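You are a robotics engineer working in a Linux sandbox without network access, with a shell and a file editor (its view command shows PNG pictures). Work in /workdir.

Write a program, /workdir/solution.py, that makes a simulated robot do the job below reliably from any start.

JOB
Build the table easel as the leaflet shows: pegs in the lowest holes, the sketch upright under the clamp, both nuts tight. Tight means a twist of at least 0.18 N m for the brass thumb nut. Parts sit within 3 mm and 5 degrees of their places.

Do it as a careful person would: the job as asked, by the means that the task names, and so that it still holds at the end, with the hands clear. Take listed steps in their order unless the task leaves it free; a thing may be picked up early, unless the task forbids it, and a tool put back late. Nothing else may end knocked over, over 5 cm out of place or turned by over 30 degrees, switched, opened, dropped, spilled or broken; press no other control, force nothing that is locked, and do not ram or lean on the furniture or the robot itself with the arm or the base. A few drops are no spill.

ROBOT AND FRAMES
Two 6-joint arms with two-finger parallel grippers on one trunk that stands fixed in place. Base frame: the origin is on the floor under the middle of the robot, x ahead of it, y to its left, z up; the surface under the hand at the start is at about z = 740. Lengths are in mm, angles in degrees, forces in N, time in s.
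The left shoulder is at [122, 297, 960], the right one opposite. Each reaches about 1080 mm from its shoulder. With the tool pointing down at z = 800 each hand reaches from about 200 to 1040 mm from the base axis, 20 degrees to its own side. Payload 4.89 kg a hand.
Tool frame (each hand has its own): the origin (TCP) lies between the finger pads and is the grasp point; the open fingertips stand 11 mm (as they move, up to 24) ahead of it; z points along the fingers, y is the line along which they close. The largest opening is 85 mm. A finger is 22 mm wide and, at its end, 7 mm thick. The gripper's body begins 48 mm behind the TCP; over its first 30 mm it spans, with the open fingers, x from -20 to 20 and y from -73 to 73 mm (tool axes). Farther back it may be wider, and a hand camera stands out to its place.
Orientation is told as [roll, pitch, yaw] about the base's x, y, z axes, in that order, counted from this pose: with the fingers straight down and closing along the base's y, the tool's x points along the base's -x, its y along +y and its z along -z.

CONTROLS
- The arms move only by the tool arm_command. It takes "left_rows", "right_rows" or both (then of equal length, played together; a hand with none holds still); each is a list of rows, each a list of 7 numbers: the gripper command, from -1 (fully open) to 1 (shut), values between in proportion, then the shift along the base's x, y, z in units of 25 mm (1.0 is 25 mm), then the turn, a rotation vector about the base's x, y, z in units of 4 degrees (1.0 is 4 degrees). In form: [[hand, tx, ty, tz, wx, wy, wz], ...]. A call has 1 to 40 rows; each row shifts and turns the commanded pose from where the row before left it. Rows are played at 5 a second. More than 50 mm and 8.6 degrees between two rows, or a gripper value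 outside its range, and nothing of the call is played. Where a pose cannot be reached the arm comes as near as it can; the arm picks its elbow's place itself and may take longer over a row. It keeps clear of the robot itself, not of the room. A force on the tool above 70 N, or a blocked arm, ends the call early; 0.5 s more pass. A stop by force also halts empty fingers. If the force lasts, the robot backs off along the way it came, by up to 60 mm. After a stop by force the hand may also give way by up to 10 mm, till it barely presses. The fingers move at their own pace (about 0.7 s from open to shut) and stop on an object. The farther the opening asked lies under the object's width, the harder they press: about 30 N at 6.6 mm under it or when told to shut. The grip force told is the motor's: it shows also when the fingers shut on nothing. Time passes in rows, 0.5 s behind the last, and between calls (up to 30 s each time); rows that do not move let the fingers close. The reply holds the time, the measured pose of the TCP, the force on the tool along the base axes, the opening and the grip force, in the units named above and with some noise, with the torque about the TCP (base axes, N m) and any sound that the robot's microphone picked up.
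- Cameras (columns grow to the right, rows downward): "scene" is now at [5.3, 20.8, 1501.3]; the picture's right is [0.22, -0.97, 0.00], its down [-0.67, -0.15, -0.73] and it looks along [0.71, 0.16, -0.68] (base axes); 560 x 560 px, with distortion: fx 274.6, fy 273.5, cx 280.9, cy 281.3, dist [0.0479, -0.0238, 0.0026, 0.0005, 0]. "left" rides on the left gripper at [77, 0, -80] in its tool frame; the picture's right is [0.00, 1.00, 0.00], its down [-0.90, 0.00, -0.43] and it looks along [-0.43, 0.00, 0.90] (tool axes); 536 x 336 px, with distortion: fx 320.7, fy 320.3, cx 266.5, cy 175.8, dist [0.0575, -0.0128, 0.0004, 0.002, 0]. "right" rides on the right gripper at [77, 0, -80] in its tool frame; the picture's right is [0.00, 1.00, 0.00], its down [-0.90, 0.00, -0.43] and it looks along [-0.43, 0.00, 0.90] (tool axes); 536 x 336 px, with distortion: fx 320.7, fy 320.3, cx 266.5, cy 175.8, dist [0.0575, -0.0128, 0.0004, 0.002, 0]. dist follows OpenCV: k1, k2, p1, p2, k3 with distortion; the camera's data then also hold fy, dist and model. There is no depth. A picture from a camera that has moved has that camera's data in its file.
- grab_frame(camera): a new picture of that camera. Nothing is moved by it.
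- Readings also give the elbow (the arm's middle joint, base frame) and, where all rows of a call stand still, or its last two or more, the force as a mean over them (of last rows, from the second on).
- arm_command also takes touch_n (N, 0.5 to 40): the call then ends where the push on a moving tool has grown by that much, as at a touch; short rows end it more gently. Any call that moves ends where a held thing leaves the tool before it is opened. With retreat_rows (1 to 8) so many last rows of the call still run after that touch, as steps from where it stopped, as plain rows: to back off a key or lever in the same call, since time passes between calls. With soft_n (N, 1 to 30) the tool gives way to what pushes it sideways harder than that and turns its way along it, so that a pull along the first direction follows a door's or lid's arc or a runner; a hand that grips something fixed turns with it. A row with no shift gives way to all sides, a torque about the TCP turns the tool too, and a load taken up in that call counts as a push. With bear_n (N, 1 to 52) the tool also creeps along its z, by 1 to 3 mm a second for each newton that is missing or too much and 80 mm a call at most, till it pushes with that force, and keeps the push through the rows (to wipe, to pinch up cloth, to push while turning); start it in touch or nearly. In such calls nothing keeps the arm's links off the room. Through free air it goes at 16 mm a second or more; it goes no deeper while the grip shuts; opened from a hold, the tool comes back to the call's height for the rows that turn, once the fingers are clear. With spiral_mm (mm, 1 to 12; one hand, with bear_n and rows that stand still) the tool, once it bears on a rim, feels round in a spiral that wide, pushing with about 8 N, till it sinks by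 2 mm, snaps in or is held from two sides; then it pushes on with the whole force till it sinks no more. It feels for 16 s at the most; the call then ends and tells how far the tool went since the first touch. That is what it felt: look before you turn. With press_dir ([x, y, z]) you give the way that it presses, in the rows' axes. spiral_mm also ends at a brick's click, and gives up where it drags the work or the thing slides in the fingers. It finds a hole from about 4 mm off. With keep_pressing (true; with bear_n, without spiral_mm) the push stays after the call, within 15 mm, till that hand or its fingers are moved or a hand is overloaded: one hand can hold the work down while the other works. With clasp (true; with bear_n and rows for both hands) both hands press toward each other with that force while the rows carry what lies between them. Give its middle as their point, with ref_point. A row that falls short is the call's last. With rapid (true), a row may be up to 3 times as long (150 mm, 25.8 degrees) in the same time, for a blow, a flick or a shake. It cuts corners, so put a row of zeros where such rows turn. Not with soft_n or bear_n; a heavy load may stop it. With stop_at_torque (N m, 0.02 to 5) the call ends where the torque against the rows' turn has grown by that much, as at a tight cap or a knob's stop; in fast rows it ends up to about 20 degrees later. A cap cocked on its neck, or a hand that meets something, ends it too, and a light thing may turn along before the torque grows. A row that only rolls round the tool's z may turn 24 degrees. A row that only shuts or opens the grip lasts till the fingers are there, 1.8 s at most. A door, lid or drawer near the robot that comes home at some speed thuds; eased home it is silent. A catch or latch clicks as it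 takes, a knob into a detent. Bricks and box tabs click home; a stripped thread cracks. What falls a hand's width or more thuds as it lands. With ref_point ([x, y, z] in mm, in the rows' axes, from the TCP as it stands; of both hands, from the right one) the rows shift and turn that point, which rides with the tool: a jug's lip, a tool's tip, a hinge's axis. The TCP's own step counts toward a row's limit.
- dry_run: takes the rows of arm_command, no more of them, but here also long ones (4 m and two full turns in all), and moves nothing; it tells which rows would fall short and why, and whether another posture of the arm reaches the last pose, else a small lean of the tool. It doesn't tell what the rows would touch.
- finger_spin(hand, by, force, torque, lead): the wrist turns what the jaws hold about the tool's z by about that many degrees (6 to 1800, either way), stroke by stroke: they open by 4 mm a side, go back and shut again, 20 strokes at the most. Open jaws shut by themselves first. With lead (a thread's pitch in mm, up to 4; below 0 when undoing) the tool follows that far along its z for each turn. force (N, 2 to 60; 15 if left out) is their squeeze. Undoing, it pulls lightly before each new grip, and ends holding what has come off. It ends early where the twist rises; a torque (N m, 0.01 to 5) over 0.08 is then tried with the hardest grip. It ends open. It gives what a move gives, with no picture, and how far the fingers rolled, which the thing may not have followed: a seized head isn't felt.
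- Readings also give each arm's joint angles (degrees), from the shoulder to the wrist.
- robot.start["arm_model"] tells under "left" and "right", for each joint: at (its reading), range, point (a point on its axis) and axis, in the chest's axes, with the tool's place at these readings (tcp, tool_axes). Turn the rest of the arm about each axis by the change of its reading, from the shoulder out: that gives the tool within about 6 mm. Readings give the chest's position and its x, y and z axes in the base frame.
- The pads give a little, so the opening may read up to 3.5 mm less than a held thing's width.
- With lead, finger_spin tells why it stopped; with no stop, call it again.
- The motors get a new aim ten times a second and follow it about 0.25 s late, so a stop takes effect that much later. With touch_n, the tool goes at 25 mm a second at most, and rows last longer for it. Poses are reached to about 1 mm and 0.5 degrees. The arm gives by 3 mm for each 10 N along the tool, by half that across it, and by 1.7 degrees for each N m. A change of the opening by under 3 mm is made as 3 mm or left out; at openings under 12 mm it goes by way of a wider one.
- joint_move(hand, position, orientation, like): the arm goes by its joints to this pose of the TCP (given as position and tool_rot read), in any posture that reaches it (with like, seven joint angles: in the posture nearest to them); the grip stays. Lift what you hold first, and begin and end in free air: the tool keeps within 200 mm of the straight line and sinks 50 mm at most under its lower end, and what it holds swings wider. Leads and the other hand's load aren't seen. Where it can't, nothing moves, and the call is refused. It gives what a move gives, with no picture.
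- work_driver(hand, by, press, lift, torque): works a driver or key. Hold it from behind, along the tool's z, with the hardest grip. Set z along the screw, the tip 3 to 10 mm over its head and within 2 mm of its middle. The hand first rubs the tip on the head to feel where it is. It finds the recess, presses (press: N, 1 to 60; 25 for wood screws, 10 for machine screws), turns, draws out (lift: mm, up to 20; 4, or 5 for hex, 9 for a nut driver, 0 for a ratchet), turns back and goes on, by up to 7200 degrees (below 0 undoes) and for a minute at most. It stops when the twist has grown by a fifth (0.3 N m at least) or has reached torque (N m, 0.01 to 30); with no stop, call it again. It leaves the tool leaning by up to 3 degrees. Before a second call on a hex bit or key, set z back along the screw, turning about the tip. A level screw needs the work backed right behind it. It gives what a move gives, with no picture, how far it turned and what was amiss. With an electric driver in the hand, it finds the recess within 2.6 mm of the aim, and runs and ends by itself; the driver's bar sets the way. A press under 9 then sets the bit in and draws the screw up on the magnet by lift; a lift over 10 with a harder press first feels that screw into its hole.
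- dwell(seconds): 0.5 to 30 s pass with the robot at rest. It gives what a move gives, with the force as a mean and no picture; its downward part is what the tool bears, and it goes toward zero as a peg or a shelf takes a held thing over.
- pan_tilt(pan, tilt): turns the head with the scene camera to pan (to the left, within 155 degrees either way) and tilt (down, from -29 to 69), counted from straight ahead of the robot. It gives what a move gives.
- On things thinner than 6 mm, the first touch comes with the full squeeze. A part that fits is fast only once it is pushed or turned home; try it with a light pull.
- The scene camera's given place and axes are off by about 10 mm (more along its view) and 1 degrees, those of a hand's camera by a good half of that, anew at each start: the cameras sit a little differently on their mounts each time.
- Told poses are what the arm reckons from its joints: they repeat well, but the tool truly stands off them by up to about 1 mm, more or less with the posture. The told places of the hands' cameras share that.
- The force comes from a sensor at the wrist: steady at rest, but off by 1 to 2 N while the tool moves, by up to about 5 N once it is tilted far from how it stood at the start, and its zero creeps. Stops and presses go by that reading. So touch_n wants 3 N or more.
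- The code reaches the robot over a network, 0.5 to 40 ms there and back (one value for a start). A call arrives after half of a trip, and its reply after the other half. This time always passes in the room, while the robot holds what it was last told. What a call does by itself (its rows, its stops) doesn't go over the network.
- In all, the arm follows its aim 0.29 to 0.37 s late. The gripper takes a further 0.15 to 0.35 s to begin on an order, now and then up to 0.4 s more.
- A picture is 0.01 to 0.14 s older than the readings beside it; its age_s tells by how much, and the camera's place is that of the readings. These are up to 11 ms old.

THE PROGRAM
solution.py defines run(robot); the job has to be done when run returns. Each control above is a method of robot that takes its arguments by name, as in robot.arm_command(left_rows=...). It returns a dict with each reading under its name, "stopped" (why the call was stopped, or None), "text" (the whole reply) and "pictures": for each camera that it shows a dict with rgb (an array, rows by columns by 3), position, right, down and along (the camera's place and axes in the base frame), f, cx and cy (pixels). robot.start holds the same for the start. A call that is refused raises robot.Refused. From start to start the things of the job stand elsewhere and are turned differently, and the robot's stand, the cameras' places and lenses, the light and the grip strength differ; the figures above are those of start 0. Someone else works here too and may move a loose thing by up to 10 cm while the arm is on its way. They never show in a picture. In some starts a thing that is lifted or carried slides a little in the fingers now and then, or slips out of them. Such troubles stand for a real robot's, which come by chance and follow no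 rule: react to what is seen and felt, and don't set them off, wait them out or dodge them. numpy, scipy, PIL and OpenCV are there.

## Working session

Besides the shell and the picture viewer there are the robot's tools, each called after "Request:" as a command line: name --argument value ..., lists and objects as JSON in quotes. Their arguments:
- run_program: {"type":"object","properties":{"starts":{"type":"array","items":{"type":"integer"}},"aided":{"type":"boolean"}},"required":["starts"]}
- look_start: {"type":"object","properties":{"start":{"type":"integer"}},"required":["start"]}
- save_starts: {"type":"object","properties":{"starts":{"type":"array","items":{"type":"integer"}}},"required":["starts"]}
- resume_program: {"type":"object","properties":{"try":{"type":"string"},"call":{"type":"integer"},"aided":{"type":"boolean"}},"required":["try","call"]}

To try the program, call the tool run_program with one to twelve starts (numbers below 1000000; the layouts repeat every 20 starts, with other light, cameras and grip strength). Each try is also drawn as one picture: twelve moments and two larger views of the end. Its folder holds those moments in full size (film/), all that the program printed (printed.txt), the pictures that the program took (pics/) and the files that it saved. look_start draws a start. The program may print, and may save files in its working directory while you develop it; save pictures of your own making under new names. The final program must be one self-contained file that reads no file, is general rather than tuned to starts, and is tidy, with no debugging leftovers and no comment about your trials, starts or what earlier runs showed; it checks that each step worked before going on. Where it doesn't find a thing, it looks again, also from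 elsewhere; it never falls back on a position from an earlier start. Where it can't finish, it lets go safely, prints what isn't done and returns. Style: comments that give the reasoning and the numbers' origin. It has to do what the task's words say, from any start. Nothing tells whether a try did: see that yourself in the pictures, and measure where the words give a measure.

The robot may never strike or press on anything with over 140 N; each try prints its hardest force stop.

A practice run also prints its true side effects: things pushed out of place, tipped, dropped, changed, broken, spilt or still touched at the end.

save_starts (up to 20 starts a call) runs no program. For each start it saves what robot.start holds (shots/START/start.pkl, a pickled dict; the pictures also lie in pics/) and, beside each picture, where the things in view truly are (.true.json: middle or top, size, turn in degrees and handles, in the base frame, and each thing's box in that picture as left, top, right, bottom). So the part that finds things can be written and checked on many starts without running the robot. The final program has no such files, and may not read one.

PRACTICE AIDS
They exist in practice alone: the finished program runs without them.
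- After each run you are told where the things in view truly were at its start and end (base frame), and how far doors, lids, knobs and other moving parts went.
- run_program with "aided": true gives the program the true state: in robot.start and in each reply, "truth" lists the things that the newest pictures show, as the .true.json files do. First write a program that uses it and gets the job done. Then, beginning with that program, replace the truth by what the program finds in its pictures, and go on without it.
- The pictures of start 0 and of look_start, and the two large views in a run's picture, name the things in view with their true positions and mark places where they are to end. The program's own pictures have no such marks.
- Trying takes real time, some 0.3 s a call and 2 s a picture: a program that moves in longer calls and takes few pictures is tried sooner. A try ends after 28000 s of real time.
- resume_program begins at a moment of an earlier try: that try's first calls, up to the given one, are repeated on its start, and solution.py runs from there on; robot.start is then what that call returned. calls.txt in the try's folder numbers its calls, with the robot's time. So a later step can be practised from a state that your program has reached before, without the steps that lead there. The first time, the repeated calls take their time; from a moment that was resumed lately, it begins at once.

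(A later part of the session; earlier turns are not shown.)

```bash
cd /workdir/dev; sed -n 300,580p p9_job.py; cat x_dev.py build.py
```

```text
        keep_off = [self.base.footprint(40)]
        for _ in range(3):
            among, hold, thing = self.best_way(kind, place)
            if hold:
                self.take(thing, hold)
                return self.seat(hold.arm, hold.place)
            if not among:
                break
            if any(self.shift_to(thing, self.free_spots(thing, keep_off), lambda spot: self.holds(thing, spot, among))
                   for thing in self.loose(kind)):
                continue
            neighbours = [t for thing in self.loose(kind) if not self.holds(thing, thing.pose) for t in self.loose()
                          if t is not thing and t.kind in LIGHT and self.holds(thing, thing.pose, but=[t])]
            if not any(self.shift_to(t, self.free_spots(t, keep_off + [t.footprint(30)])) for t in neighbours):
                break
        raise Trouble("no hand can bring a %s to its place" % kind)

    def brace(self, arm, busy):
        """Press the base down while the other hand goes through the busy poses: a peg takes
        more force than the 6 N at which the base slides. With 48 N on the plate's front half,
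        friction holds 40 N in line with the peg, and 20 N from the plate's far end."""
        obstacles = self.obstacles(arm, [self.base], busy)
        with_base = self.obstacles(arm, (), busy)
        peg_x = apply(inv(self.base.pose), busy[0][:3, 3])[0]
        points = [(x, y) for x in (-108, -75, -45, -15, 15, 45, 75, 108) for y in (-55, -35, -12)
                  if np.hypot(*RECESS[:2, 3] - (x, y)) > 32]
        ways = itertools.product(points, (15, 30, 42), range(0, 360, 30), range(0, 360, 45))
        arm.opening, tried = 0, 0
        for (x, y), lean, towards, roll in sorted(ways, key=lambda way: abs(way[0][0] - peg_x) + 2 * way[1]):
            touch = self.base.pose @ shift(x, y, PLATE + lean / 5) @ rz(towards) @ ry(lean) @ rz(roll) @ shift(0, 0, 24) @ DOWN
            poses = [moved(touch, (0, 0, dz)) for dz in (10, 30, 50)]
            if self.room_along(arm, poses, obstacles, 0, enough=12) < 12 or self.room_along(arm, poses, with_base, 0) < 5:
                continue
            # While the hand presses, its aim lies some 22 mm under the plate's top.
            if not self.guard_allows(arm, [poses[-1], touch, moved(touch, (0, 0, -22))], busy):
                continue
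            poses, tried = self.route(arm, poses[-1]), tried + 1
            if poses is None and tried < 12:
                continue
            if poses is None or arm.play(poses):
                break
            log("  brace", round(peg_x), x, y, lean, towards, roll)  #DEV
            arm.way_out = arm.aim
            arm.line(moved(touch, (0, 0, 8)))
            arm.play([arm.aim] * 10, bear_n=48, press_dir=[0, 0, -1], keep_pressing=True)
            log("  braced", arm.pose[:3, 3] - touch[:3, 3], arm.force)  #DEV
            return
        raise Trouble("the free hand cannot hold the base")

    def sight_easel(self, views, but=None):
        easel = [t for t in self.built() if t is not but]
        self.move_easel(shift(0, 0, self.table - self.base.pose[2, 3]))
        move, edges = fit(views, easel, self.base.pose, CLOSE_UP, self.solids(easel), (14, 8, 4, 2.5))
        log("  easel", untwist(inv(self.base.pose) @ move @ self.base.pose), edges)  #DEV
        if edges < 0.4:
            shot("lost", views[-1], easel, self.solids(easel))  #DEV
            raise Trouble("the easel is not where it was")
        self.move_easel(move)

    def line_up(self, arm, place, views):
        """Measure the load and its mates in the same pictures, so that the camera's own
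        errors cancel, and return the pose that the load is to end in."""
        thing = arm.load
        views.append(arm.look())
        self.in_hand(arm, views[-1])
        views[-1].load = placed(thing.shape, arm.pose @ thing.held)
        if len(views) == 1:
            self.sight_easel(views)
        mates = sorted(self.built(["upright"]), key=lambda t: gap(t.place, place)[0])
        if thing.kind in ("upright", "cup"):
            mates = [self.base]
        elif thing.kind in ROUND:
            mates = mates[:1]
        for mate in mates:
            # An upright may lean any way within its play, which is 3 mm at its top.
            pivot, sigma = (self.base.pose @ place, (1.5, 1.5, 1, 0.3, 0.3, 0.3)) if mate is self.base else \
                (mate.pose @ shift(0, 0, SOCKET_DEPTH / 2), (1.2, 1.2, 0.7, 0.6, 0.6, 0.3))
            move, edges = fit(views, [mate], pivot, sigma, self.solids([mate, thing]), (10, 5, 2.5))
            mate.pose = move @ mate.pose
            log("  mate", untwist(inv(pivot) @ move @ pivot), edges, "top", apply(inv(self.base.pose @ mate.place) @ mate.pose, (0, 0, POST)) - [0, 0, POST])  #DEV
        shot("line_" + thing.kind, views[-1], mates + [Thing(thing.kind, arm.pose @ thing.held)], self.solids(mates + [thing]))  #DEV
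        one, two = (t.pose @ inv(t.place) @ place for t in (mates[0], mates[-1]))
        return one @ twist(untwist(inv(one) @ two) / 2)

    def press(self, arm, goal, fitting, idle):
        """Go along the goal's z until the push is reached, in short steps at the gates, and
        give way to what pushes or twists the load aside. idle: the force and torque in free
        air. Returns how far the load then is from its place."""
        axes, drag, strains = goal[:3, :3], 0, 0
        for _ in range(80):
            load = arm.pose @ arm.load.held
            left = (inv(goal) @ load)[2, 3]
            force = (arm.force - idle[0]) @ axes
            torque = arm.torque - idle[1] + np.cross(arm.pose[:3, 3] - load[:3, 3], arm.force - idle[0]) / 1000
            log("    ", untwist(inv(goal) @ load), force, torque @ axes, arm.width)  #DEV
            # A snug part's drag grows with depth. At the first rim it is still under 9 N, and
            # at the end 5 N more than the last drag show that the part is home.
            inside = fitting.stop + 1.5 < left < fitting.gates[0] - 2
            push = min(fitting.push, np.inf if inside else 9 if left > fitting.gates[0] - 2 else drag + 5)
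            strains += force[2] > push
            if strains > (3 if inside and arm.load.kind == "upright" else 0) or left < fitting.stop - (3 if fitting.stop == 0 else 6):
                break
            drag = max(force[2], 0) if inside else drag
            step = min(left - gate - 1 for gate in fitting.gates + [-1] if left > gate - 5)
            step = 0 if force[2] > push else np.clip(step, 2.5, np.clip(fitting.gates[0] / 4, 2.5, 18))
            # The arm bends by 0.15 mm a newton sideways; under 1.5 N and 0.08 N m the readings
            # are noise. A part that jams is eased by 4 degrees a N m, twice the arm's own give.
            give = np.where(np.abs(force[:2]) > 1.5, 0.15 * force[:2], 0)
            ease = np.clip(4 * torque, -0.8, 0.8) * (np.abs(torque) > 0.08) * (inside and force[2] > 3)
            about = shift(*load[:3, 3])
            aim = moved(about @ turn(ease) @ inv(about) @ arm.aim, axes @ [*give, -step])
            stopped = arm.line(aim, 4.5, touch_n=push + 4)
            if stopped:
                log("    stopped", stopped, arm.force)  #DEV
                strains += 1
        return (inv(goal) @ arm.pose @ arm.load.held)[2, 3]

    def insert(self, arm, goal, fitting):
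        """Press the load home; where it lands on a rim, lift it and try beside that spot."""
        thing, height = arm.load, fitting.gates[0] + 2
        for tries, (dx, dy) in enumerate(PROBES):
            across = arm.pose[:3, 1]
            aim = moved(goal, dx * np.cross(goal[:3, 2], across) + dy * across)
            arm.settle(aim @ shift(0, 0, height) @ inv(thing.held))
            left = self.press(arm, aim, fitting, (arm.force, arm.torque))
            # Heights are good to 1.5 mm, so the same one again and again may well be the end.
            if left < fitting.stop + 2.5 + 0.2 * tries:
                return
            log("  stuck", dx, dy, left)  #DEV
            height = left + 3
            if min(abs(left - gate) for gate in fitting.gates) > 4.5:
                break
            arm.line(moved(arm.pose, 3 * goal[:3, 2]))
        raise Trouble("the %s sticks %.0f mm short of its place" % (thing.kind, left))

    def drive(self, arm, goal, fitting, place):
        """Push a peg home. Its hole catches it from 0.7 mm off only, finer than the arm steps,
        so from the rim it is felt in. Once in, it is never pulled: the upright would come too."""
        thing = arm.load
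        arm.settle(goal @ shift(0, 0, fitting.gates[0] + 2) @ inv(thing.held))
        idle = arm.force, arm.torque
        for _ in range(4):
            left = self.press(arm, goal, fitting, idle)
            if left > fitting.gates[0] - 2:
                arm.play([arm.aim] * 5, bear_n=8, spiral_mm=3.5, press_dir=[float(v) for v in -goal[:3, 2]])
                log("  spiral", untwist(inv(goal) @ arm.pose @ thing.held), arm.force - idle[0])  #DEV
                continue
            # The base may have slid, so the depth is measured on the upright itself.
            goal = self.line_up(arm, place, [])
            left = (inv(goal) @ arm.pose @ thing.held)[2, 3]
            log("  depth", left)  #DEV
            if left < 1.8:
                break
        if left > fitting.gates[0] - 2:
            raise Trouble("the peg does not find its hole")

    def seat(self, arm, place):
        thing, fitting = arm.load, FITTINGS[arm.load.kind]
        helper, goal, views = self.other(arm), self.base.pose @ place, []

        def station(*look):
            return self.station(goal, inv(thing.held), fitting, *look)

        self.travel(arm, station(fitting.looks[0]))
        if thing.kind == "peg":
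            home = goal @ inv(thing.held)
            self.brace(helper, [station(), goal @ shift(0, 0, -15) @ inv(thing.held), home @ shift(0, 0, -RETREAT)])
        goal = self.line_up(arm, place, views)
        arm.way_out = station()
        for look in fitting.looks[1:]:
            poses = between(arm.aim, station(look), 12)
            if self.room_along(arm, poses, self.obstacles(arm), close=True) > ENOUGH and not arm.play(poses + poses[-1:]):
                goal = self.line_up(arm, place, views)
        if any(fitting.looks[-1][:2]):
            arm.line(station((0, 0, 10)), 12)
        if thing.kind == "peg":
            self.drive(arm, goal, fitting, place)
        else:
            self.insert(arm, goal, fitting)
        if thing.kind == "nut":
            log("  tight", self.screw(arm, goal))
        else:
            arm.line(moved(arm.pose, goal[:3, 2] * 0.5))
        self.let_go(arm, arm.pose @ shift(0, 0, -RETREAT))
        thing.place = EASEL @ inv(FEET) @ place if thing.kind == "upright" else place
        for part in self.built():
            part.pose = self.base.pose @ part.place
        if helper.way_out is not None:
            helper.line(helper.way_out)
            helper.way_out = None
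            self.park(helper)
        view = arm.look()
        self.sight_easel([view], thing)
        move, edges = fit([view], [thing], thing.pose, (2, 2, 4, 1, 1, 1), self.solids([thing]))
        log("  result", untwist(inv(thing.pose) @ move @ thing.pose), edges)  #DEV
        shot("done_" + thing.kind, view, [t for t in self.built() if t is not thing] + [Thing(thing.kind, move @ thing.pose)])  #DEV

    def screw(self, arm, goal):
        """The stud's pitch is 1 mm, so the nut takes six turns. It is tightened to 0.28 N m,
        which leaves the sensor's 0.03 N m of noise three times over the 0.18 asked for.
        Returns whether that twist was reached with the nut down on its washer."""
        by = 1800
        for _ in range(8):
            stopped = arm.read(arm.robot.finger_spin(hand=arm.side, by=by, force=20, torque=0.28, lead=float(np.sign(by))))["stopped"]
            arm.aim = arm.pose
            left = (inv(goal) @ arm.pose @ arm.load.held)[2, 3]
            log("    spin", by, left, arm.width, arm.force, arm.torque)  #DEV
            if by > 0 and left < 3 and "rose to the torque asked" in str(stopped):
                return True
            if left < -5:
                break
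            # A nut that binds high on its stud sits askew; a turn back frees it.
            by = -360 if stopped and by > 0 and left >= 3 else 1800
        return False

    # -- After a mishap -----------------------------------------------------
    def clear_hands(self):
        """Back out of close quarters, and put down what a hand still holds."""
        for arm in self.arms:
            if arm.lost:        # it is taken to lie under the hand until it is found again
                self.solids()
                thing, arm.load, arm.lost = arm.load, None, False
                thing.pose = moved(thing.pose, (0, 0, self.table - thing.outline()[:, 2].min()))
            if not arm.load and arm.opening == 0 and arm.width > 1:
                arm.jaws(arm.width + 12)
            if arm.way_out is not None:
                arm.line(arm.way_out, 8)
                arm.way_out = None
        for arm in self.arms:
            if arm.load:
                self.park(self.other(arm))
                self.put_away(arm)

    def put_away(self, arm):
        """Set the load down as it lay before: where it came from, or on the bare table."""
        thing, hold = arm.load, arm.hold
        stand_in = Thing(thing.kind, hold.source)
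        spots = itertools.chain([hold.source] * (thing.kind != "canvas"), self.free_spots(stand_in, [self.base.footprint(40)]))
        for spot in itertools.islice(spots, 400):
            if self.holds(thing, spot, [hold]):
                return self.set_down(arm, spot)
        raise Trouble("there is no room to put the %s down" % thing.kind)


def run(robot):
    job = Job(robot)
    tasks = [("setting the base", job.place_base), ("measuring", job.measure), ("making room", job.prepare)]
    tasks += [("fitting the " + kind, functools.partial(job.build, kind, place)) for kind, place in STEPS]
    troubles, unsure = 0, True
    DEV["W"], total = job, len(tasks)  #DEV
    if RESUME: del tasks[:restore(job, pickle.loads(base64.b64decode(RESUME)))]; unsure = False  #DEV
    while tasks and troubles < 4:
        try:
            if unsure:
                job.clear_hands()
                job.survey(troubles)
                unsure = False
                checkpoint(job, total - len(tasks))  #DEV
            tasks[0][1]()
            del tasks[0]
            checkpoint(job, total - len(tasks))  #DEV
            if total - len(tasks) >= STOP: return  #DEV
        except (Trouble, robot.Refused) as trouble:
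            print("While %s: %s." % (tasks[0][0], trouble))
            log("TROUBLE", trouble); [shot("trouble", a.look(), [t for t in job.things if t.kind in SHAPES]) for a in job.arms if gap(a.pose, a.rest)[0] > 30]  #DEV
            if STRICT: return  #DEV
            troubles, unsure = troubles + 1, True
    print("left:", [t[0] for t in tasks])  #DEV
    for arm in job.arms:
        try:
            job.park(arm)
        except Trouble as trouble:
            print(trouble)
import pickle,os,time,base64
np.set_printoptions(precision=2,suppress=True,linewidth=200)
DEV={'n':0,'W':None,'shots':True}
def log(*a):
    W=DEV['W']; t=max(x.reply['time_s'] for x in W.arms) if W else 0
    print('%6.1f'%t,*[('%.2f'%x if isinstance(x,float) else x) for x in a],flush=True,file=DEV.setdefault('file',None) or DEV.update(file=open('log.txt','w')) or DEV['file'])
def heard(a):
    if DEV['W'] and extra(a): log('   #',a.side,extra(a),a.force,a.width)
def shot(name,v,things,screens=(),s=2):
    if not DEV['shots']: return
    v=copy.copy(v); v.load=[]
    im=cv2.resize(v.rgb[:,:,::-1],None,fx=s,fy=s,interpolation=cv2.INTER_CUBIC)
    for th in things:
        t=Trace(v,th.shape,inv(v.pose)@th.pose,[*screens,*[b for o in things if o is not th for b in o.solids()]]).search(2.5); m=t.match(np.zeros(len(t.uv)),1)[0]
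        for p,mm in zip(t.uv,m): cv2.circle(im,tuple((((p+.5)*s-.5)*16).round().astype(int)),14,(0,255,0) if abs(mm)<.7 else (255,0,0) if abs(mm)<2 else (0,0,255),-1,cv2.LINE_AA,4)
    DEV['n']+=1; cv2.imwrite('s%03d_%s.jpg'%(DEV['n'],name),im,[cv2.IMWRITE_JPEG_QUALITY,88])
def keep(v):
    W=DEV['W']; DEV['v']=DEV.get('v',0)+1
    if DEV['shots']:
        pickle.dump(dict(rgb=v.rgb,f=v.f[0],fy=v.f[1],cx=v.c[0],cy=v.c[1],dist=v.dist,tool=v.tool,width=v.width,side=v.arm.side,mount=v.arm.mount,teal=v.arm.teal,table=W.table,top=W.top,time=v.arm.reply['time_s'],
            things=[(t.kind,t.pose,t.place,t.held) for t in W.things if t.kind in SHAPES]),open('v%03d.pkl'%DEV['v'],'wb'))
    return v
def extra(a): return [l.split('; the commanded')[0].replace('the force on the tool changed by as much as was asked','TOUCH') for l in a.reply['text'].split('\n') if not l.startswith(('left_','right_','left joints','right joints','chest','head','time_s'))] or ''
def checkpoint(W,step):
    st=dict(step=step,table=W.table,top=W.top,things=[(t.kind,t.pose,t.place) for t in W.things],arms=[(a.mount,a.teal,a.opening,a.aim) for a in W.arms],time=max(x.reply['time_s'] for x in W.arms))
    pickle.dump(st,open('state_%02d.pkl'%(step+100*DEV.setdefault(step,0)),'wb')); log('== checkpoint',step+100*DEV[step]); DEV[step]+=1
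def restore(W,st):
    W.table,W.top=st['table'],st['top']; W.things=[]
    for k,p,pl in st['things']:
        p=twist(untwist(p)); t=Thing(k,p); t.place=pl; W.things.append(t)
        if k=='base': W.base=t
    for a,(m,te,o,aim) in zip(W.arms,st['arms']): a.mount,a.teal,a.opening,a.aim=m,te,o,aim
    return st['step']
# build.py [final] [strict] [stop=N] [resume=TRY:STEP] [extra files]
import sys,glob,pickle,base64
src=''.join(open(p).read() for p in sorted(glob.glob('/workdir/dev/p[0-9]*_*.py')))
args=sys.argv[1:]; kv=dict(a.split('=') for a in args if '=' in a)
if 'final' in args: src=''.join(l for l in src.splitlines(True) if not l.rstrip().endswith('#DEV'))
else:
    res=None
    if 'resume' in kv:
        t,k=kv['resume'].split(':'); raw=open(f'/workdir/runs/{t}/state_{int(k):02d}.pkl','rb').read(); res=base64.b64encode(raw).decode()
        tm=pickle.loads(raw)['time']; calls=[l.split() for l in open(f'/workdir/runs/{t}/calls.txt')]
        print('resume at call',[c for c in calls if abs(float(c[1])-tm)<.16],tm)
    src+='\n\n'+open('/workdir/dev/x_dev.py').read()+f'\nSTRICT={"strict" in args}\nSTOP={kv.get("stop",99)}\nRESUME={res!r}\n'
    for e in args:
        if e.endswith('.py'): src+='\n\n'+open('/workdir/dev/'+e).read()
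open('/workdir/solution.py','w').write(src)
print(len(src.splitlines()),'lines')
```

```bash
cd /workdir/dev; cat ed.py vw.py t_plan.py t_survey.py t_hand.py t_st.py lg.sh lp.py offline.py; ls ../runs | tr '\n' ' '
```

```text
def sub(f,old,new):
    s=open(f).read(); assert s.count(old)==1,(f,old,s.count(old)); open(f,'w').write(s.replace(old,new))
def between(f,a,b,new):
    s=open(f).read(); i=s.index(a); j=s.index(b,i) if b else len(s); open(f,'w').write(s[:i]+new+s[j:])
# offline access to the views kept by a dev run
import pickle,glob,offline
g=offline.load('x_dev.py'); globals().update({k:v for k,v in g.items() if not k.startswith('__')})
g['log']=lambda *a:print(*[('%.2f'%x if isinstance(x,float) else x) for x in a]); g['extra']=lambda a:''
def load(run,n):
    d=pickle.load(open(glob.glob(f'/workdir/runs/{run}*/v{n:03d}.pkl')[0] if isinstance(n,int) else n,'rb'))
    W=Job(offline.FakeRobot(0)); a=W.arms[d['side']=='right']; DEV['W']=W
    a.mount,a.teal,a.pose,a.aim,a.width,a.opening=d['mount'],d['teal'],d['tool'],d['tool'],d['width'],d['width']
    W.table,W.top=d['table'],d['top']
    for k,p,pl,h in d['things']:
        t=Thing(k,p); t.place,t.held=pl,h; W.things.append(t)
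        if k=='base': W.base=t
        if h is not None: a.load=t
    W.solids()
    return W,a,View(d,a)
def zoom(v,things,at,half=45,s=7,screens=()):
    c=v.project(at)[0].round().astype(int); x0,y0=np.clip(c-half,0,v.size-2*half)
    im=cv2.resize(np.ascontiguousarray(v.rgb[y0:y0+2*half,x0:x0+2*half,::-1]),None,fx=s,fy=s,interpolation=cv2.INTER_CUBIC)
    for th in things:
        t=Trace(v,th.shape,inv(v.pose)@th.pose,[*screens,*[b for o in things if o is not th for b in o.solids()]]).search(2.5); m=t.match(np.zeros(len(t.uv)),1)[0]
        for p,mm in zip(t.uv,m): cv2.circle(im,tuple((((p-[x0,y0]+.5)*s-.5)*16).round().astype(int)),26,(0,255,0) if abs(mm)<.7 else (255,0,0) if abs(mm)<2 else (0,0,255),-1,cv2.LINE_AA,4)
    return im
# kinematic rehearsal of the whole job on the surveyed layouts
from offline import *
import time,traceback
g=load('x_dev.py'); globals().update(g); DEV['shots']=False; g['extra']=lambda a:''
def play(self,poses,**o):
    if poses: self.aim=self.pose=poses[-1]
    self.width=self.hold.grip.width if self.load else self.opening
    self.robot.rows+=len(poses)
Arm.play=play; Arm.look=lambda s:None
def jaws(self,o):
    self.opening=o; self.width=o or self.robot.w
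Arm.jaws=jaws
class Sim(Job):
    def sight(s,arm,thing): pass
    def guard_allows(s,*a): return True
    def in_hand(s,arm,v): return 1
    def take(s,thing,hold):
        hold.arm.robot.w=hold.grip.width; s.note+=' %s:%s%.0f'%(thing.kind[:3],hold.arm.side[0].upper(),hold.merit); Job.take(s,thing,hold)
    def set_down(s,arm,spot):
        t=arm.load; Job.set_down(s,arm,spot); t.pose=spot; s.note+='>(%d,%d)'%tuple(spot[:2,3])
    def seat(s,arm,turned):
        t=arm.load; f=FITTINGS[t.kind]; goal=s.base.pose@turned
        s.travel(arm,s.station(goal,inv(t.held),f,f.looks[0]))
        if t.kind=='peg': h=s.other(arm); s.brace(h,[goal@shift(0,0,d)@inv(t.held) for d in (46,0)]); h.line(h.way_out)
        arm.line(goal@shift(0,0,f.stop)@inv(t.held)); s.let_go(arm,arm.aim@shift(0,0,-50)); t.place=EASEL@inv(FEET)@turned if t.kind=='upright' else turned; t.pose=s.base.pose@t.place; s.park(s.other(arm))
V='-v' in sys.argv
g['log']=print if V else lambda *a:setattr(W,'note',W.note+' [%d|%d,%d,%d]'%a[1:5]) if a[0]=='  brace' else None
for s in [int(a) for a in sys.argv[1:] if a!='-v']:
    t0=time.time(); r=FakeRobot(s); r.rows=0; W=Sim(r); W.note=''; lay=pickle.load(open(f'lay{s}.pkl','rb')); W.top=lay['top']
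    W.things=[Thing(k,T) for k,T in lay['things'] if k not in('nut','washer')]; W.base=W.things[0]; W.base.place=shift(); W.base.pose=moved(W.base.pose,(0,0,740-W.base.pose[2,3])); W.table=740.
    B=[t for t in W.things if t.kind=='block'][0]
    if B.pose[1,0]>0: B.pose=B.pose@rz(180)
    B.pose=moved(B.pose,(0,0,W.table-B.pose[2,3]))
    W.things+=[Thing(k,B.pose@T) for k in('nut','washer') for T in SEATS[k]]
    for t in W.things:
        low=t.outline()[:,2].min()-W.table
        if abs(low)<5.5: t.pose=moved(t.pose,(0,0,-low))
    try:
        W.place_base(); W.note+=' base(%d,%d,%d)'%(*W.base.pose[:2,3],heading(W.base.pose[:3,0])+90)
        W.prepare(); W.note+=' |'
        for k,p in STEPS: W.build(k,p)
    except Trouble as e: W.note+='  !!!! '+str(e)
    print(s,W.note,'rows',r.rows,'%.0fs'%(time.time()-t0),flush=True)
# offline survey test on the tour pictures of whole runs: t_survey.py RUNDIR...
from offline import *
from layouts import truth
import time,json
g=load('x_dev.py'); globals().update(g); g['extra']=lambda a:''
V='-v' in sys.argv
g['log']=(lambda *a:print(*[('%.2f'%x if isinstance(x,float) else x) for x in a])) if V else lambda *a:LOG.append(a)
NAME={'base':'easel base','ledge':'canvas ledge','canvas':'sketched canvas','clamp':'canvas clamp','rail':'top rail','cup':'steel water cup','upright':'easel upright','peg':'ledge peg','washer':'brass washer','nut':'brass thumb nut','block':'small parts block'}
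def tour_views(d,W):
    out=[]
    if os.path.exists(d+'/survey.pkl'):
        for q in pickle.load(open(d+'/survey.pkl','rb')):
            a=W.arms[q['side']=='right']; a.pose,a.width=q['tool'],q['width']
            out.append(View(dict(rgb=q['rgb'],f=q['f'][0],fy=q['f'][1],cx=q['c'][0],cy=q['c'][1],dist=q['dist']),a))
        return out
    for p in [p for p in sorted(glob.glob(d+'/pics/*.png')) if '000_' not in p][:12]:
        j=json.load(open(p[:-3]+'json')); a=W.arms['right' in p[-10:]]
        C=np.eye(4); C[:3,:3]=Rotation.from_matrix(np.array([j['right'],j['down'],j['along']]).T).as_matrix(); C[:3,3]=j['position']
        k=min(SURVEY,key=lambda s:np.hypot(s[0]-C[0,3],a.sign*s[1]-C[1,3]))
        if np.hypot(k[0]-C[0,3],a.sign*k[1]-C[1,3])>10: continue
        a.pose,a.width=C@inv(CAMERA),k[5]; j['rgb']=cv2.imread(p)[:,:,::-1].copy(); out.append(View(j,a))
    return out
def check(s,W):
    tr=truth(s%20)+[dict(name='ledge peg',centre=c) for c in {4:[(1038,72)],15:[(989,-20)]}.get(s%20,[])]; line=''
    for t in W.things:
        if t.kind not in NAME: continue
        c=apply(t.pose,(t.hull().min(0)+t.hull().max(0))/2); o=min((o for o in tr if o['name']==NAME[t.kind]),key=lambda o:np.hypot(*(c[:2]-o['centre'][:2])))
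        e=np.hypot(*(c[:2]-o['centre'][:2])); dy=abs(wrap(heading(t.pose[:3,0])-o['yaw'])) if t.kind in('base','ledge','clamp','canvas') else 0
        if e>5 or dy>3: line+=' !%s:%.0f/%.0f'%(t.kind,e,dy)
    for k,n in list(COUNTS.items())+[('block',1),('leaflet',1)]:
        if sum(t.kind==k for t in W.things)!=n: line+=' MISSING '+k
    return line
if __name__=='__main__':
  for a in sys.argv[1:]:
    if a[0]=='-': continue
    for d in sorted(glob.glob('/workdir/runs/'+a)):
        s=int(d.split('start')[1]); t0=time.time(); LOG=[]; W=Job(FakeRobot(s%20)); DEV['W']=W; views=tour_views(d,W); W.tour=lambda n:views
        try: W.survey(0); line=check(s,W)
        except Trouble as e: line='!!! '+str(e)
        fs=[l for l in LOG if l[0]=='first sight']
        print(s,len(views),'z%.1f'%(W.table-740),'fs %.2f'%fs[0][1] if fs else '',' '.join('%s%s'%(l[1][:2],l[2][1:]) for l in LOG if l[0]=='  found'),line,'%.0fs'%(time.time()-t0),flush=True)
# t_hand.py RUN:TIME ... : zoomed in-hand views with the stored held pose
from vw import *
import sys
from mont import mont
def find(run,tm):
    c=[(abs(d['time']-tm),p) for p in sorted(glob.glob(f'/workdir/runs/{run}/v*.pkl')) for d in [pickle.load(open(p,'rb'))] if any(t[3] is not None for t in d['things']) and d['time']<tm+.2]
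    return min(c)[1]
if __name__=='__main__':
    ims=[]
    for a in sys.argv[1:]:
        run,tm=a.split(':'); W,arm,v=load(None,find('028_start'+run if len(run)<4 else run,float(tm)))
        im=zoom(v,[arm.load],arm.pose@np.array([0,0,25,1.])[:3] if 0 else apply(arm.pose,(0,0,25)),half=96,s=2)[::-1,::-1].copy(); cv2.putText(im,a+' '+arm.load.kind,(4,16),0,.55,(0,255,255),1); ims.append(im)
    mont(ims,'/workdir/m0.png',4,1,flip=False)
from offline import *
g=load('x_dev.py'); globals().update(g); g['log']=lambda *a:print(*[('%.2f'%x if isinstance(x,float) else x) for x in a]); g['extra']=lambda a:''
def state(run,n):
    W=Job(FakeRobot(0)); DEV['W']=W; restore(W,pickle.load(open(f'/workdir/runs/{run}/state_{n:02d}.pkl','rb')))
    for a in W.arms: a.pose=a.aim=a.rest
    return W
#!/bin/bash
# lg.sh DIR [before] [after]: log lines round each trouble
grep -v "  spot\|  found\|  seat \|  arrived" /workdir/runs/$1/log.txt | sed -e 's/; the commanded pose[^"]*"*//; s/the force on the tool changed by as much as was asked/TOUCH/g; s/  */ /g' | grep -B${2:-12} -A${3:-1} "TROUBLE" | cut -c1-170
# lp.py RUNGLOB KIND [maxlines]: press logs of one kind of part
import sys,glob,re
for f in sorted(glob.glob(f'/workdir/runs/{sys.argv[1]}/log.txt')):
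    on=False
    for l in open(f):
        l=re.sub(r' +',' ',l.strip()); l=re.sub(r'; the commanded pose.*?"\]','',l).replace('the force on the tool changed by as much as was asked','TOUCH')
        w=l.split()
        if len(w)<2: continue
        if w[1]=='take':
            on=w[2]==sys.argv[2]
            if on: print('--',f.split('/')[3],l)
        elif on and re.search(sys.argv[3] if len(sys.argv)>3 else '.',l) and w[1] not in('arrived','found','seat','spot'): print(l[:150])
import pickle,glob,sys,os
class FakeRobot:
    class Refused(Exception): pass
    def __init__(s,n=0): s.start=pickle.load(open(f'/workdir/shots/{n}/start.pkl','rb'))
def load(*extra):
    g={}
    src=''.join(open(p).read() for p in sorted(glob.glob('/workdir/dev/p[0-9]*_*.py')))
    for e in extra: src+='\n\n'+open('/workdir/dev/'+e).read()
    open('/tmp/all_%d.py'%os.getpid(),'w').write(src)
    exec(compile(src,'/tmp/all_%d.py'%os.getpid(),'exec'),g); return g
def views(g,s,W):
    out=[]
    for d in pickle.load(open(glob.glob(f'/workdir/runs/01[45]_start{s}/survey.pkl')[0],'rb')):
        a=W.arms[d['side']=='right']; a.pose,a.width=d['tool'],d['width']
        out.append(g['View'](dict(rgb=d['rgb'],f=d['f'][0],fy=d['f'][1],cx=d['c'][0],cy=d['c'][1],dist=d['dist']),a))
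    return out
002_start14 003_start14 004_start34 005_start34 006_start34 007_start34 008_start34 009_start34 010_start34 011_start34 012_start34 013_start34 014_start0 014_start1 014_start2 014_start3 014_start4 014_start5 014_start6 014_start7 014_start8 014_start9 015_start10 015_start11 015_start12 015_start13 015_start14 015_start15 015_start16 015_start17 015_start18 015_start19 016_start39 017_start39 018_start39 019_start39 020_start39 021_start39 022_start39 023_start39 024_start39 025_start39 026_start40 026_start42 026_start43 026_start46 026_start47 026_start48 027_start40 028_start49 028_start50 028_start51 028_start52 028_start53 028_start55 028_start56 028_start57 028_start58 028_start60 028_start61 028_start64 
```

```bash
cd /workdir/dev; cat > /tmp/e1.py <<'EOF'
import sys; sys.path.insert(0,'/workdir/dev')
from ed import *
# --- weighted share
f='p2_shapes.py'
sub(f,"self.samples = []   # point, tangent, normals of the two faces at the edge","self.samples = []   # point, tangent, worth, normals of the two faces at the edge")
sub(f,"""        for t in np.linspace(inset, 1 - inset, n):
            self.samples.append(np.r_[a + t * (b - a), (b - a) / length, n1, n1 if n2 is None else n2])
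""","""        worth = min(1, 60 / length)                 # a long edge also fits when slid along itself
        for t in np.linspace(inset, 1 - inset, n):
            self.samples.append(np.r_[a + t * (b - a), (b - a) / length, worth, n1, n1 if n2 is None else n2])
""")
sub(f,"np.cross(n, out), n, out if outer else n])","np.cross(n, out), 1, n, out if outer else n])")
sub(f,'''"""Edge points and tangents that face an eye given in the shape's frame."""''','''"""The edge points that face an eye given in the shape's frame, with tangents and worths."""''')
sub(f,"reshape(-1, 12)","reshape(-1, 13)")
sub(f,"(s[:, 6:9] * to_eye).sum(1), (s[:, 9:12] * to_eye).sum(1))","(s[:, 7:10] * to_eye).sum(1), (s[:, 10:] * to_eye).sum(1))")
sub(f,"rows = [s[:, :6]]","rows = [s[:, :7]]")
sub(f,"np.tile(unit(p1 - p0), (len(t), 1))])","np.tile([*unit(p1 - p0), 1], (len(t), 1))])")
sub(f,"return rows[:, :3], rows[:, 3:]","return rows[:, :3], rows[:, 3:6], rows[:, 6]")
f='p4_fit.py'
sub(f,"points, tangents = shape.seen_from(eye)","points, tangents, worth = shape.seen_from(eye)")
sub(f,"self.points, self.uv = points[keep], uv[keep]","self.points, self.uv, self.worth = points[keep], uv[keep], worth[keep]")
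f='p7_sight.py'
sub(f,"""    miss = np.concatenate([t.miss for t in traces])
    return (np.abs(miss) < 1).sum() / (len(miss) + 3)
""","""    return sum(t.worth[np.abs(t.miss) < 1].sum() for t in traces) / (sum(t.worth.sum() for t in traces) + 3)
""")
EOF
python3 /tmp/e1.py; (python3 t_survey.py '028_start4*' '028_start5[0-3]' '026*' > /tmp/a.txt &  python3 t_survey.py '028_start5[5-9]' '028_start6*' '014_start[0-4]' > /tmp/b.txt; wait); cat /tmp/a.txt /tmp/b.txt
```

```text
49 12 z-0.5 fs 0.94 le.50 ca.75 bl.68 le.82 cl.90 up.84 up.81 ra.89 cu.74 pe.71 pe.63  17s
50 12 z-0.6 fs 0.98 le.53 ca.87 bl.89 le.87 cl.89 up.85 up.81 ra.85 cu.87 pe.74 pe.70  19s
51 12 z-0.4 fs 0.94 le.54 ca.75 bl.69 le.89 cl.90 up.85 up.82 ra.87 cu.88 pe.80 pe.48  25s
52 12 z-0.5 fs 0.92 le.42 ca.83 bl.84 le.81 cl.77 up.73 up.69 ra.77 cu.77 pe.62 pe.59  !peg:356/0 MISSING leaflet 25s
53 12 z0.8 fs 0.94 le.55 ca.85 bl.87 le.88 cl.87 up.81 up.82 ra.83 cu.79 pe.75 pe.70  22s
40 12 z0.1 fs 0.86 le.48 ca.74 bl.81 le.87 cl.83 up.83 up.81 ra.85 cu.81 pe.72 pe.64  21s
42 12 z-0.1 fs 0.91 le.52 ca.86 bl.87 le.86 cl.88 up.82 up.81 ra.80 cu.88 pe.77 pe.70  21s
43 12 z-1.0 fs 0.95 le.49 ca.83 bl.87 le.88 cl.90 up.86 up.83 ra.84 cu.83 pe.75 pe.75  15s
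46 12 z-0.7 fs 0.95 le.56 ca.88 bl.86 le.85 cl.84 up.80 up.79 ra.82 cu.86 pe.77 pe.74  16s
47 12 z-0.0 fs 0.95 le.52 ca.81 bl.86 le.88 cl.86 up.81 up.76 ra.83 cu.82 pe.74 pe.66  15s
48 12 z-1.3 fs 0.94 le.46 ca.77 bl.82 le.64 cl.65 up.57 up.56 ra.60 cu.72 pe.71 pe.64  33s
55 12 z-0.4 fs 0.90 le.50 ca.86 bl.87 le.87 cl.89 up.83 up.82 ra.86 cu.84 pe.77 pe.70  18s
56 12 z0.2 fs 0.97 le.53 ca.85 bl.82 le.89 cl.88 up.84 up.83 ra.82 cu.84 pe.76 pe.72  18s
57 12 z-1.2 fs 0.95 le.51 ca.85 bl.88 le.90 cl.86 up.84 up.82 ra.88 cu.88 pe.77 pe.76  20s
58 12 z0.7 fs 0.88 le.54 ca.82 bl.91 le.89 cl.89 up.85 up.84 ra.87 cu.85 pe.78 pe.74  20s
60 12 z-1.6 fs 0.90 le.50 ca.80 bl.87 le.89 cl.88 up.86 up.81 ra.87 cu.89 pe.79 pe.71  16s
61 12 z0.9 fs 0.86 le.51 ca.84 bl.87 le.78 cl.75 up.73 up.70 ra.65 cu.87 pe.78 pe.78  21s
64 12 z-0.6 fs 0.94 le.53 ca.82 bl.84 le.87 cl.89 up.82 up.78 ra.81 cu.86 pe.70 pe.67  23s
0 12 z-1.1 fs 0.90 le.49 ca.82 bl.91 le.88 cl.88 up.85 up.82 ra.87 cu.87 pe.83 pe.78  18s
1 12 z-0.1 fs 0.87 le.59 ca.80 bl.91 le.82 cl.82 up.77 up.74 ra.80 cu.80 pe.76 pe.75  14s
2 12 z-1.2 fs 0.94 le.55 ca.87 bl.91 le.91 cl.88 up.84 up.83 ra.88 cu.89 pe.80 pe.76  14s
3 12 z-0.2 fs 0.97 le.53 ca.87 bl.93 le.91 cl.89 up.83 up.83 ra.85 cu.90 pe.80 pe.79  25s
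4 12 z-1.0 fs 0.91 le.54 ca.79 bl.84 le.89 cl.88 up.81 up.82 ra.80 cu.85 pe.72 pe.68  18s
```

```bash
cd /workdir/dev; cat > /tmp/e2.py <<'EOF'
import sys; sys.path.insert(0,'/workdir/dev')
from ed import *
f='p8_hands.py'
sub(f,"""        "peg": [(shift(6, 0, 23), 13.8, -22, 0, 0), (shift(5, 0, 22), 13.8, -40, 0, 3),
                (shift(0.3, 0, 21), 13.8, -62, 0, 6), (shift(0, 0, 24), 13.8, 0, 0, 10),
                (shift(-5, 0, 22), 13.8, 40, 0, 10), (shift(5.4, 0, 30) @ ry(-90), 13.8, 0, 0, 10)],
""","""        # The grips in the last line take one that lies.
        "peg": [(shift(6, 0, 23), 13.8, -22, 0, 0), (shift(5, 0, 22), 13.8, -40, 0, 3),
                (shift(0, 0, 24), 13.8, 0, 0, 10), (shift(-5, 0, 22), 13.8, 40, 0, 10)]
        + [(shift(5.85, 0, z) @ ry(-90), 13.8, lean, 0, cost) for z, lean, cost in ((29, 50, 4), (32, 0, 10), (32, 25, 10))],
""")
between(f,"    def in_hand(self, arm, view):","    def let_go(",'''    def in_hand(self, arm, view):
        """Measure how the load lies between the pads, and return the share of its edges met.
        The camera sees the pads' plane edge-on, so it tells the load's tilt to 2 degrees only
        and its depth to 1.5 mm. The grip tells more, as the load rested level at a known
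        height, unless the picture shows that it has slid."""
        thing = arm.load
        if arm.width < arm.hold.grip.width - 3.5:
            arm.lost = True
            raise Trouble("the %s has slipped out of the fingers" % thing.kind)
        screens = self.solids([thing])
        up = (arm.gripped @ inv(arm.hold.source))[:3, 2]
        pads = arm.pose @ shift(0, 0, 12) @ ry(np.degrees(np.arctan2(up[0], up[2])))
        gripped = arm.pose @ arm.gripped

        def trial(sigma, x=0, z=0, tilt=0):
            pose = pads @ shift(x, 0, z) @ ry(tilt) @ inv(pads) @ gripped
            move, edges = fit([view], [Thing(thing.kind, pose)], pads, sigma, screens, (12, 6, 3, 2.5))
            return edges, move @ pose

        def likelihood(found):
            """A long slide needs more proof than a short one, and one against gravity most."""
            slide = apply(found[1] @ inv(gripped), pads[:3, 3]) - pads[:3, 3]
            return found[0] - 0.005 * np.linalg.norm(slide) - 0.02 * max(min(slide[2], slide @ pads[:3, 2]), 0)

        edges, pose = trial((1.5, 0.3, 0.25, 0.1, 0.08, 0.2))
        log("  in hand", untwist(inv(pads) @ pose @ inv(gripped) @ pads), edges)  #DEV
        if edges < 0.8:
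            # A peg is too short to show its tilt, and its hole forgives none that is misjudged.
            tilts = (0,) if thing.kind == "peg" else (0, -8, 8)
            starts = [(x, 0, 0) for x in (-12, -6, 6, 12)] + list(itertools.product([0], (-18, -12, -6, 0, 6), tilts))
            slid = max((trial((3, 0.3, 3, 0.2, 1 + max(tilts) / 3, 0.2), *start) for start in starts), key=likelihood)
            log("  loose", untwist(inv(pads) @ slid[1] @ inv(gripped) @ pads)[[0, 2, 4]], slid[0], likelihood(slid))  #DEV
            if likelihood(slid) > max(edges + 0.12, 0.42):
                log("  SLID")  #DEV
                edges, pose = slid
                arm.gripped = inv(arm.pose) @ pose
        thing.held = inv(arm.pose) @ pose
        return edges

''')
between(f,"    def set_down(self, arm, spot):","def overlap(",'''    def set_down(self, arm, spot):
        """Lower the load until it touches; returns False, with the load still held, if that
        is too high. One that is not seen in the fingers may hang up to 25 mm lower."""
        thing = arm.load
        self.travel(arm, moved(spot @ inv(thing.held), (0, 0, HOVER - 15)))
        early = 6 if self.in_hand(arm, arm.look()) > 0.3 else 25
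        heights = [*range(32, early, -4), *range(early, -7, -1)]
        target = spot @ inv(thing.held)
        arm.way_out = moved(target, (0, 0, HOVER))
        arm.play(between(arm.aim, moved(target, (0, 0, 36)), 8) + [moved(target, (0, 0, dz)) for dz in heights], touch_n=4)
        log("  set down", arm.pose[:3, 3] - target[:3, 3], arm.force, arm.reply["stopped"])  #DEV
        if arm.pose[2, 3] > target[2, 3] + early:
            arm.back_out()
            return False
        self.let_go(arm, arm.way_out)
        thing.pose = spot
        return True


''')
sub(f,"""        arm.load, arm.way_out = None, way_out
        arm.line(way_out, 12)
        arm.way_out = None
""","""        arm.load, arm.way_out = None, way_out
        arm.back_out()
""")
sub(f,"""                self.set_down(holds[0].arm, spot)
                return True
""","""                if not self.set_down(holds[0].arm, spot):
                    raise Trouble("the %s met something on the way down" % thing.kind)
                return True
""")
f='p5_arm.py'
sub(f,"""    def jaws(self, opening):""","""    def back_out(self):
        if self.way_out is not None:
            self.line(self.way_out, 12)
            self.way_out = None

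    def jaws(self, opening):""")
f='p9_job.py'
sub(f,"""rx(90)) for side in (1, -1)]""","""rx(90)) for side in (-1, 1)]""")
sub(f,"""                if merit < 0.45:
                    break""","""                if merit < (0.3 if kind == "leaflet" else 0.45):      # only its foot is sought by colour
                    break""")
sub(f,"""        for arm in self.arms:
            obstacles = self.obstacles(arm, [thing], [self.other(arm).rest])

            def merit(""","""        # The other hand holds the base against a peg, which it cannot if the arms cross.
        for arm in (a for a in self.arms if thing.kind != "peg" or a.sign * place[0, 3] < 0):
            obstacles = self.obstacles(arm, [thing], [self.other(arm).rest])

            def merit(""")
sub(f,"for y in range(-160, 170, 10) for yaw","for y in range(-220, 230, 10) for yaw")
sub(f,"""                for _, among, hold, thing in self.rehearse(pose, in_way):""","""                # The pegs may push the base back by some 8 mm.
                for _, among, hold, thing in self.rehearse(pose @ shift(0, 8), in_way):""")
sub(f,"""        self.in_hand(arm, views[-1])
""","""        if self.in_hand(arm, views[-1]) < 0.3 and len(views) == 1:
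            raise Trouble("the %s is not seen in the fingers" % thing.kind)
""")
sub(f,"""        if helper.way_out is not None:
            helper.line(helper.way_out)
            helper.way_out = None
            self.park(helper)
""","""        helper.back_out()
        self.park(helper)
""")
sub(f,"""            if arm.way_out is not None:
                arm.line(arm.way_out, 8)
                arm.way_out = None
        for arm""","""            arm.back_out()
        for arm""")
between(f,"        for spot in itertools.islice(spots, 400):\n            if self.holds(thing, spot, [hold])","def run(robot)",'''        tried = []
        for spot in itertools.islice(spots, 400):
            if len(tried) < 3 and all(gap(spot, other)[0] > 80 for other in tried) and self.holds(thing, spot, [hold]):
                if self.set_down(arm, spot):
                    return
                tried.append(spot)
        raise Trouble("there is no room to put the %s down" % thing.kind)


''')
EOF
python3 /tmp/e2.py; (python3 t_plan.py 0 1 2 3 4 5 6 7 8 9 > /tmp/a.txt 2>&1 &  python3 t_plan.py 10 11 12 13 14 15 16 17 18 19 > /tmp/b.txt 2>&1; wait); cat /tmp/a.txt /tmp/b.txt
```

```text
0  cup:R-2>(660,-239)  !!!! the cup met something on the way down rows 70 8s
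1  peg:R0>(630,-360)  !!!! the peg met something on the way down rows 69 17s
2  peg:L-0>(600,120)  !!!! the peg met something on the way down rows 76 7s
3  bas:L0>(600,0)  !!!! the base met something on the way down rows 72 5s
4  cup:R-2>(660,-360)  !!!! the cup met something on the way down rows 76 18s
5  led:L-9>(698,450)  !!!! the ledge met something on the way down rows 72 8s
6  cup:R-0>(600,-480)  !!!! the cup met something on the way down rows 77 12s
7  bas:R0>(610,-50)  !!!! the base met something on the way down rows 66 11s
8  bas:R0>(630,-50)  !!!! the base met something on the way down rows 116 19s
9  bas:L0>(620,140)  !!!! the base met something on the way down rows 81 9s
10  cup:R0>(570,-149)  !!!! the cup met something on the way down rows 61 10s
11  upr:L-9>(628,381)  !!!! the upright met something on the way down rows 74 4s
12  cup:L0>(600,510)  !!!! the cup met something on the way down rows 75 10s
13  cup:R0>(600,-389)  !!!! the cup met something on the way down rows 69 7s
14  bas:L-0>(600,-50)  !!!! the base met something on the way down rows 71 15s
15  base(674,117,18) | upr:L0 upr:L-0 peg:L-4 [-60|15,-55,30] peg:L-9>(600,-300)  !!!! the peg met something on the way down rows 353 18s
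16  cup:R0>(599,-390)  !!!! the cup met something on the way down rows 68 5s
17  upr:L-0>(607,172)  !!!! the upright met something on the way down rows 71 8s
18  peg:R-0>(599,-150)  !!!! the peg met something on the way down rows 72 7s
19  base(618,76,6) | upr:L0 upr:L-1 peg:L-2 [-60|15,-55,30] peg:R-3 [60|-45,-55,15] led:L0 can:R-1 cla:L0 rai:L0 was:L-5 was:R-5 nut:L-2 nut:L-3 cup:R-2 rows 1055 21s
```

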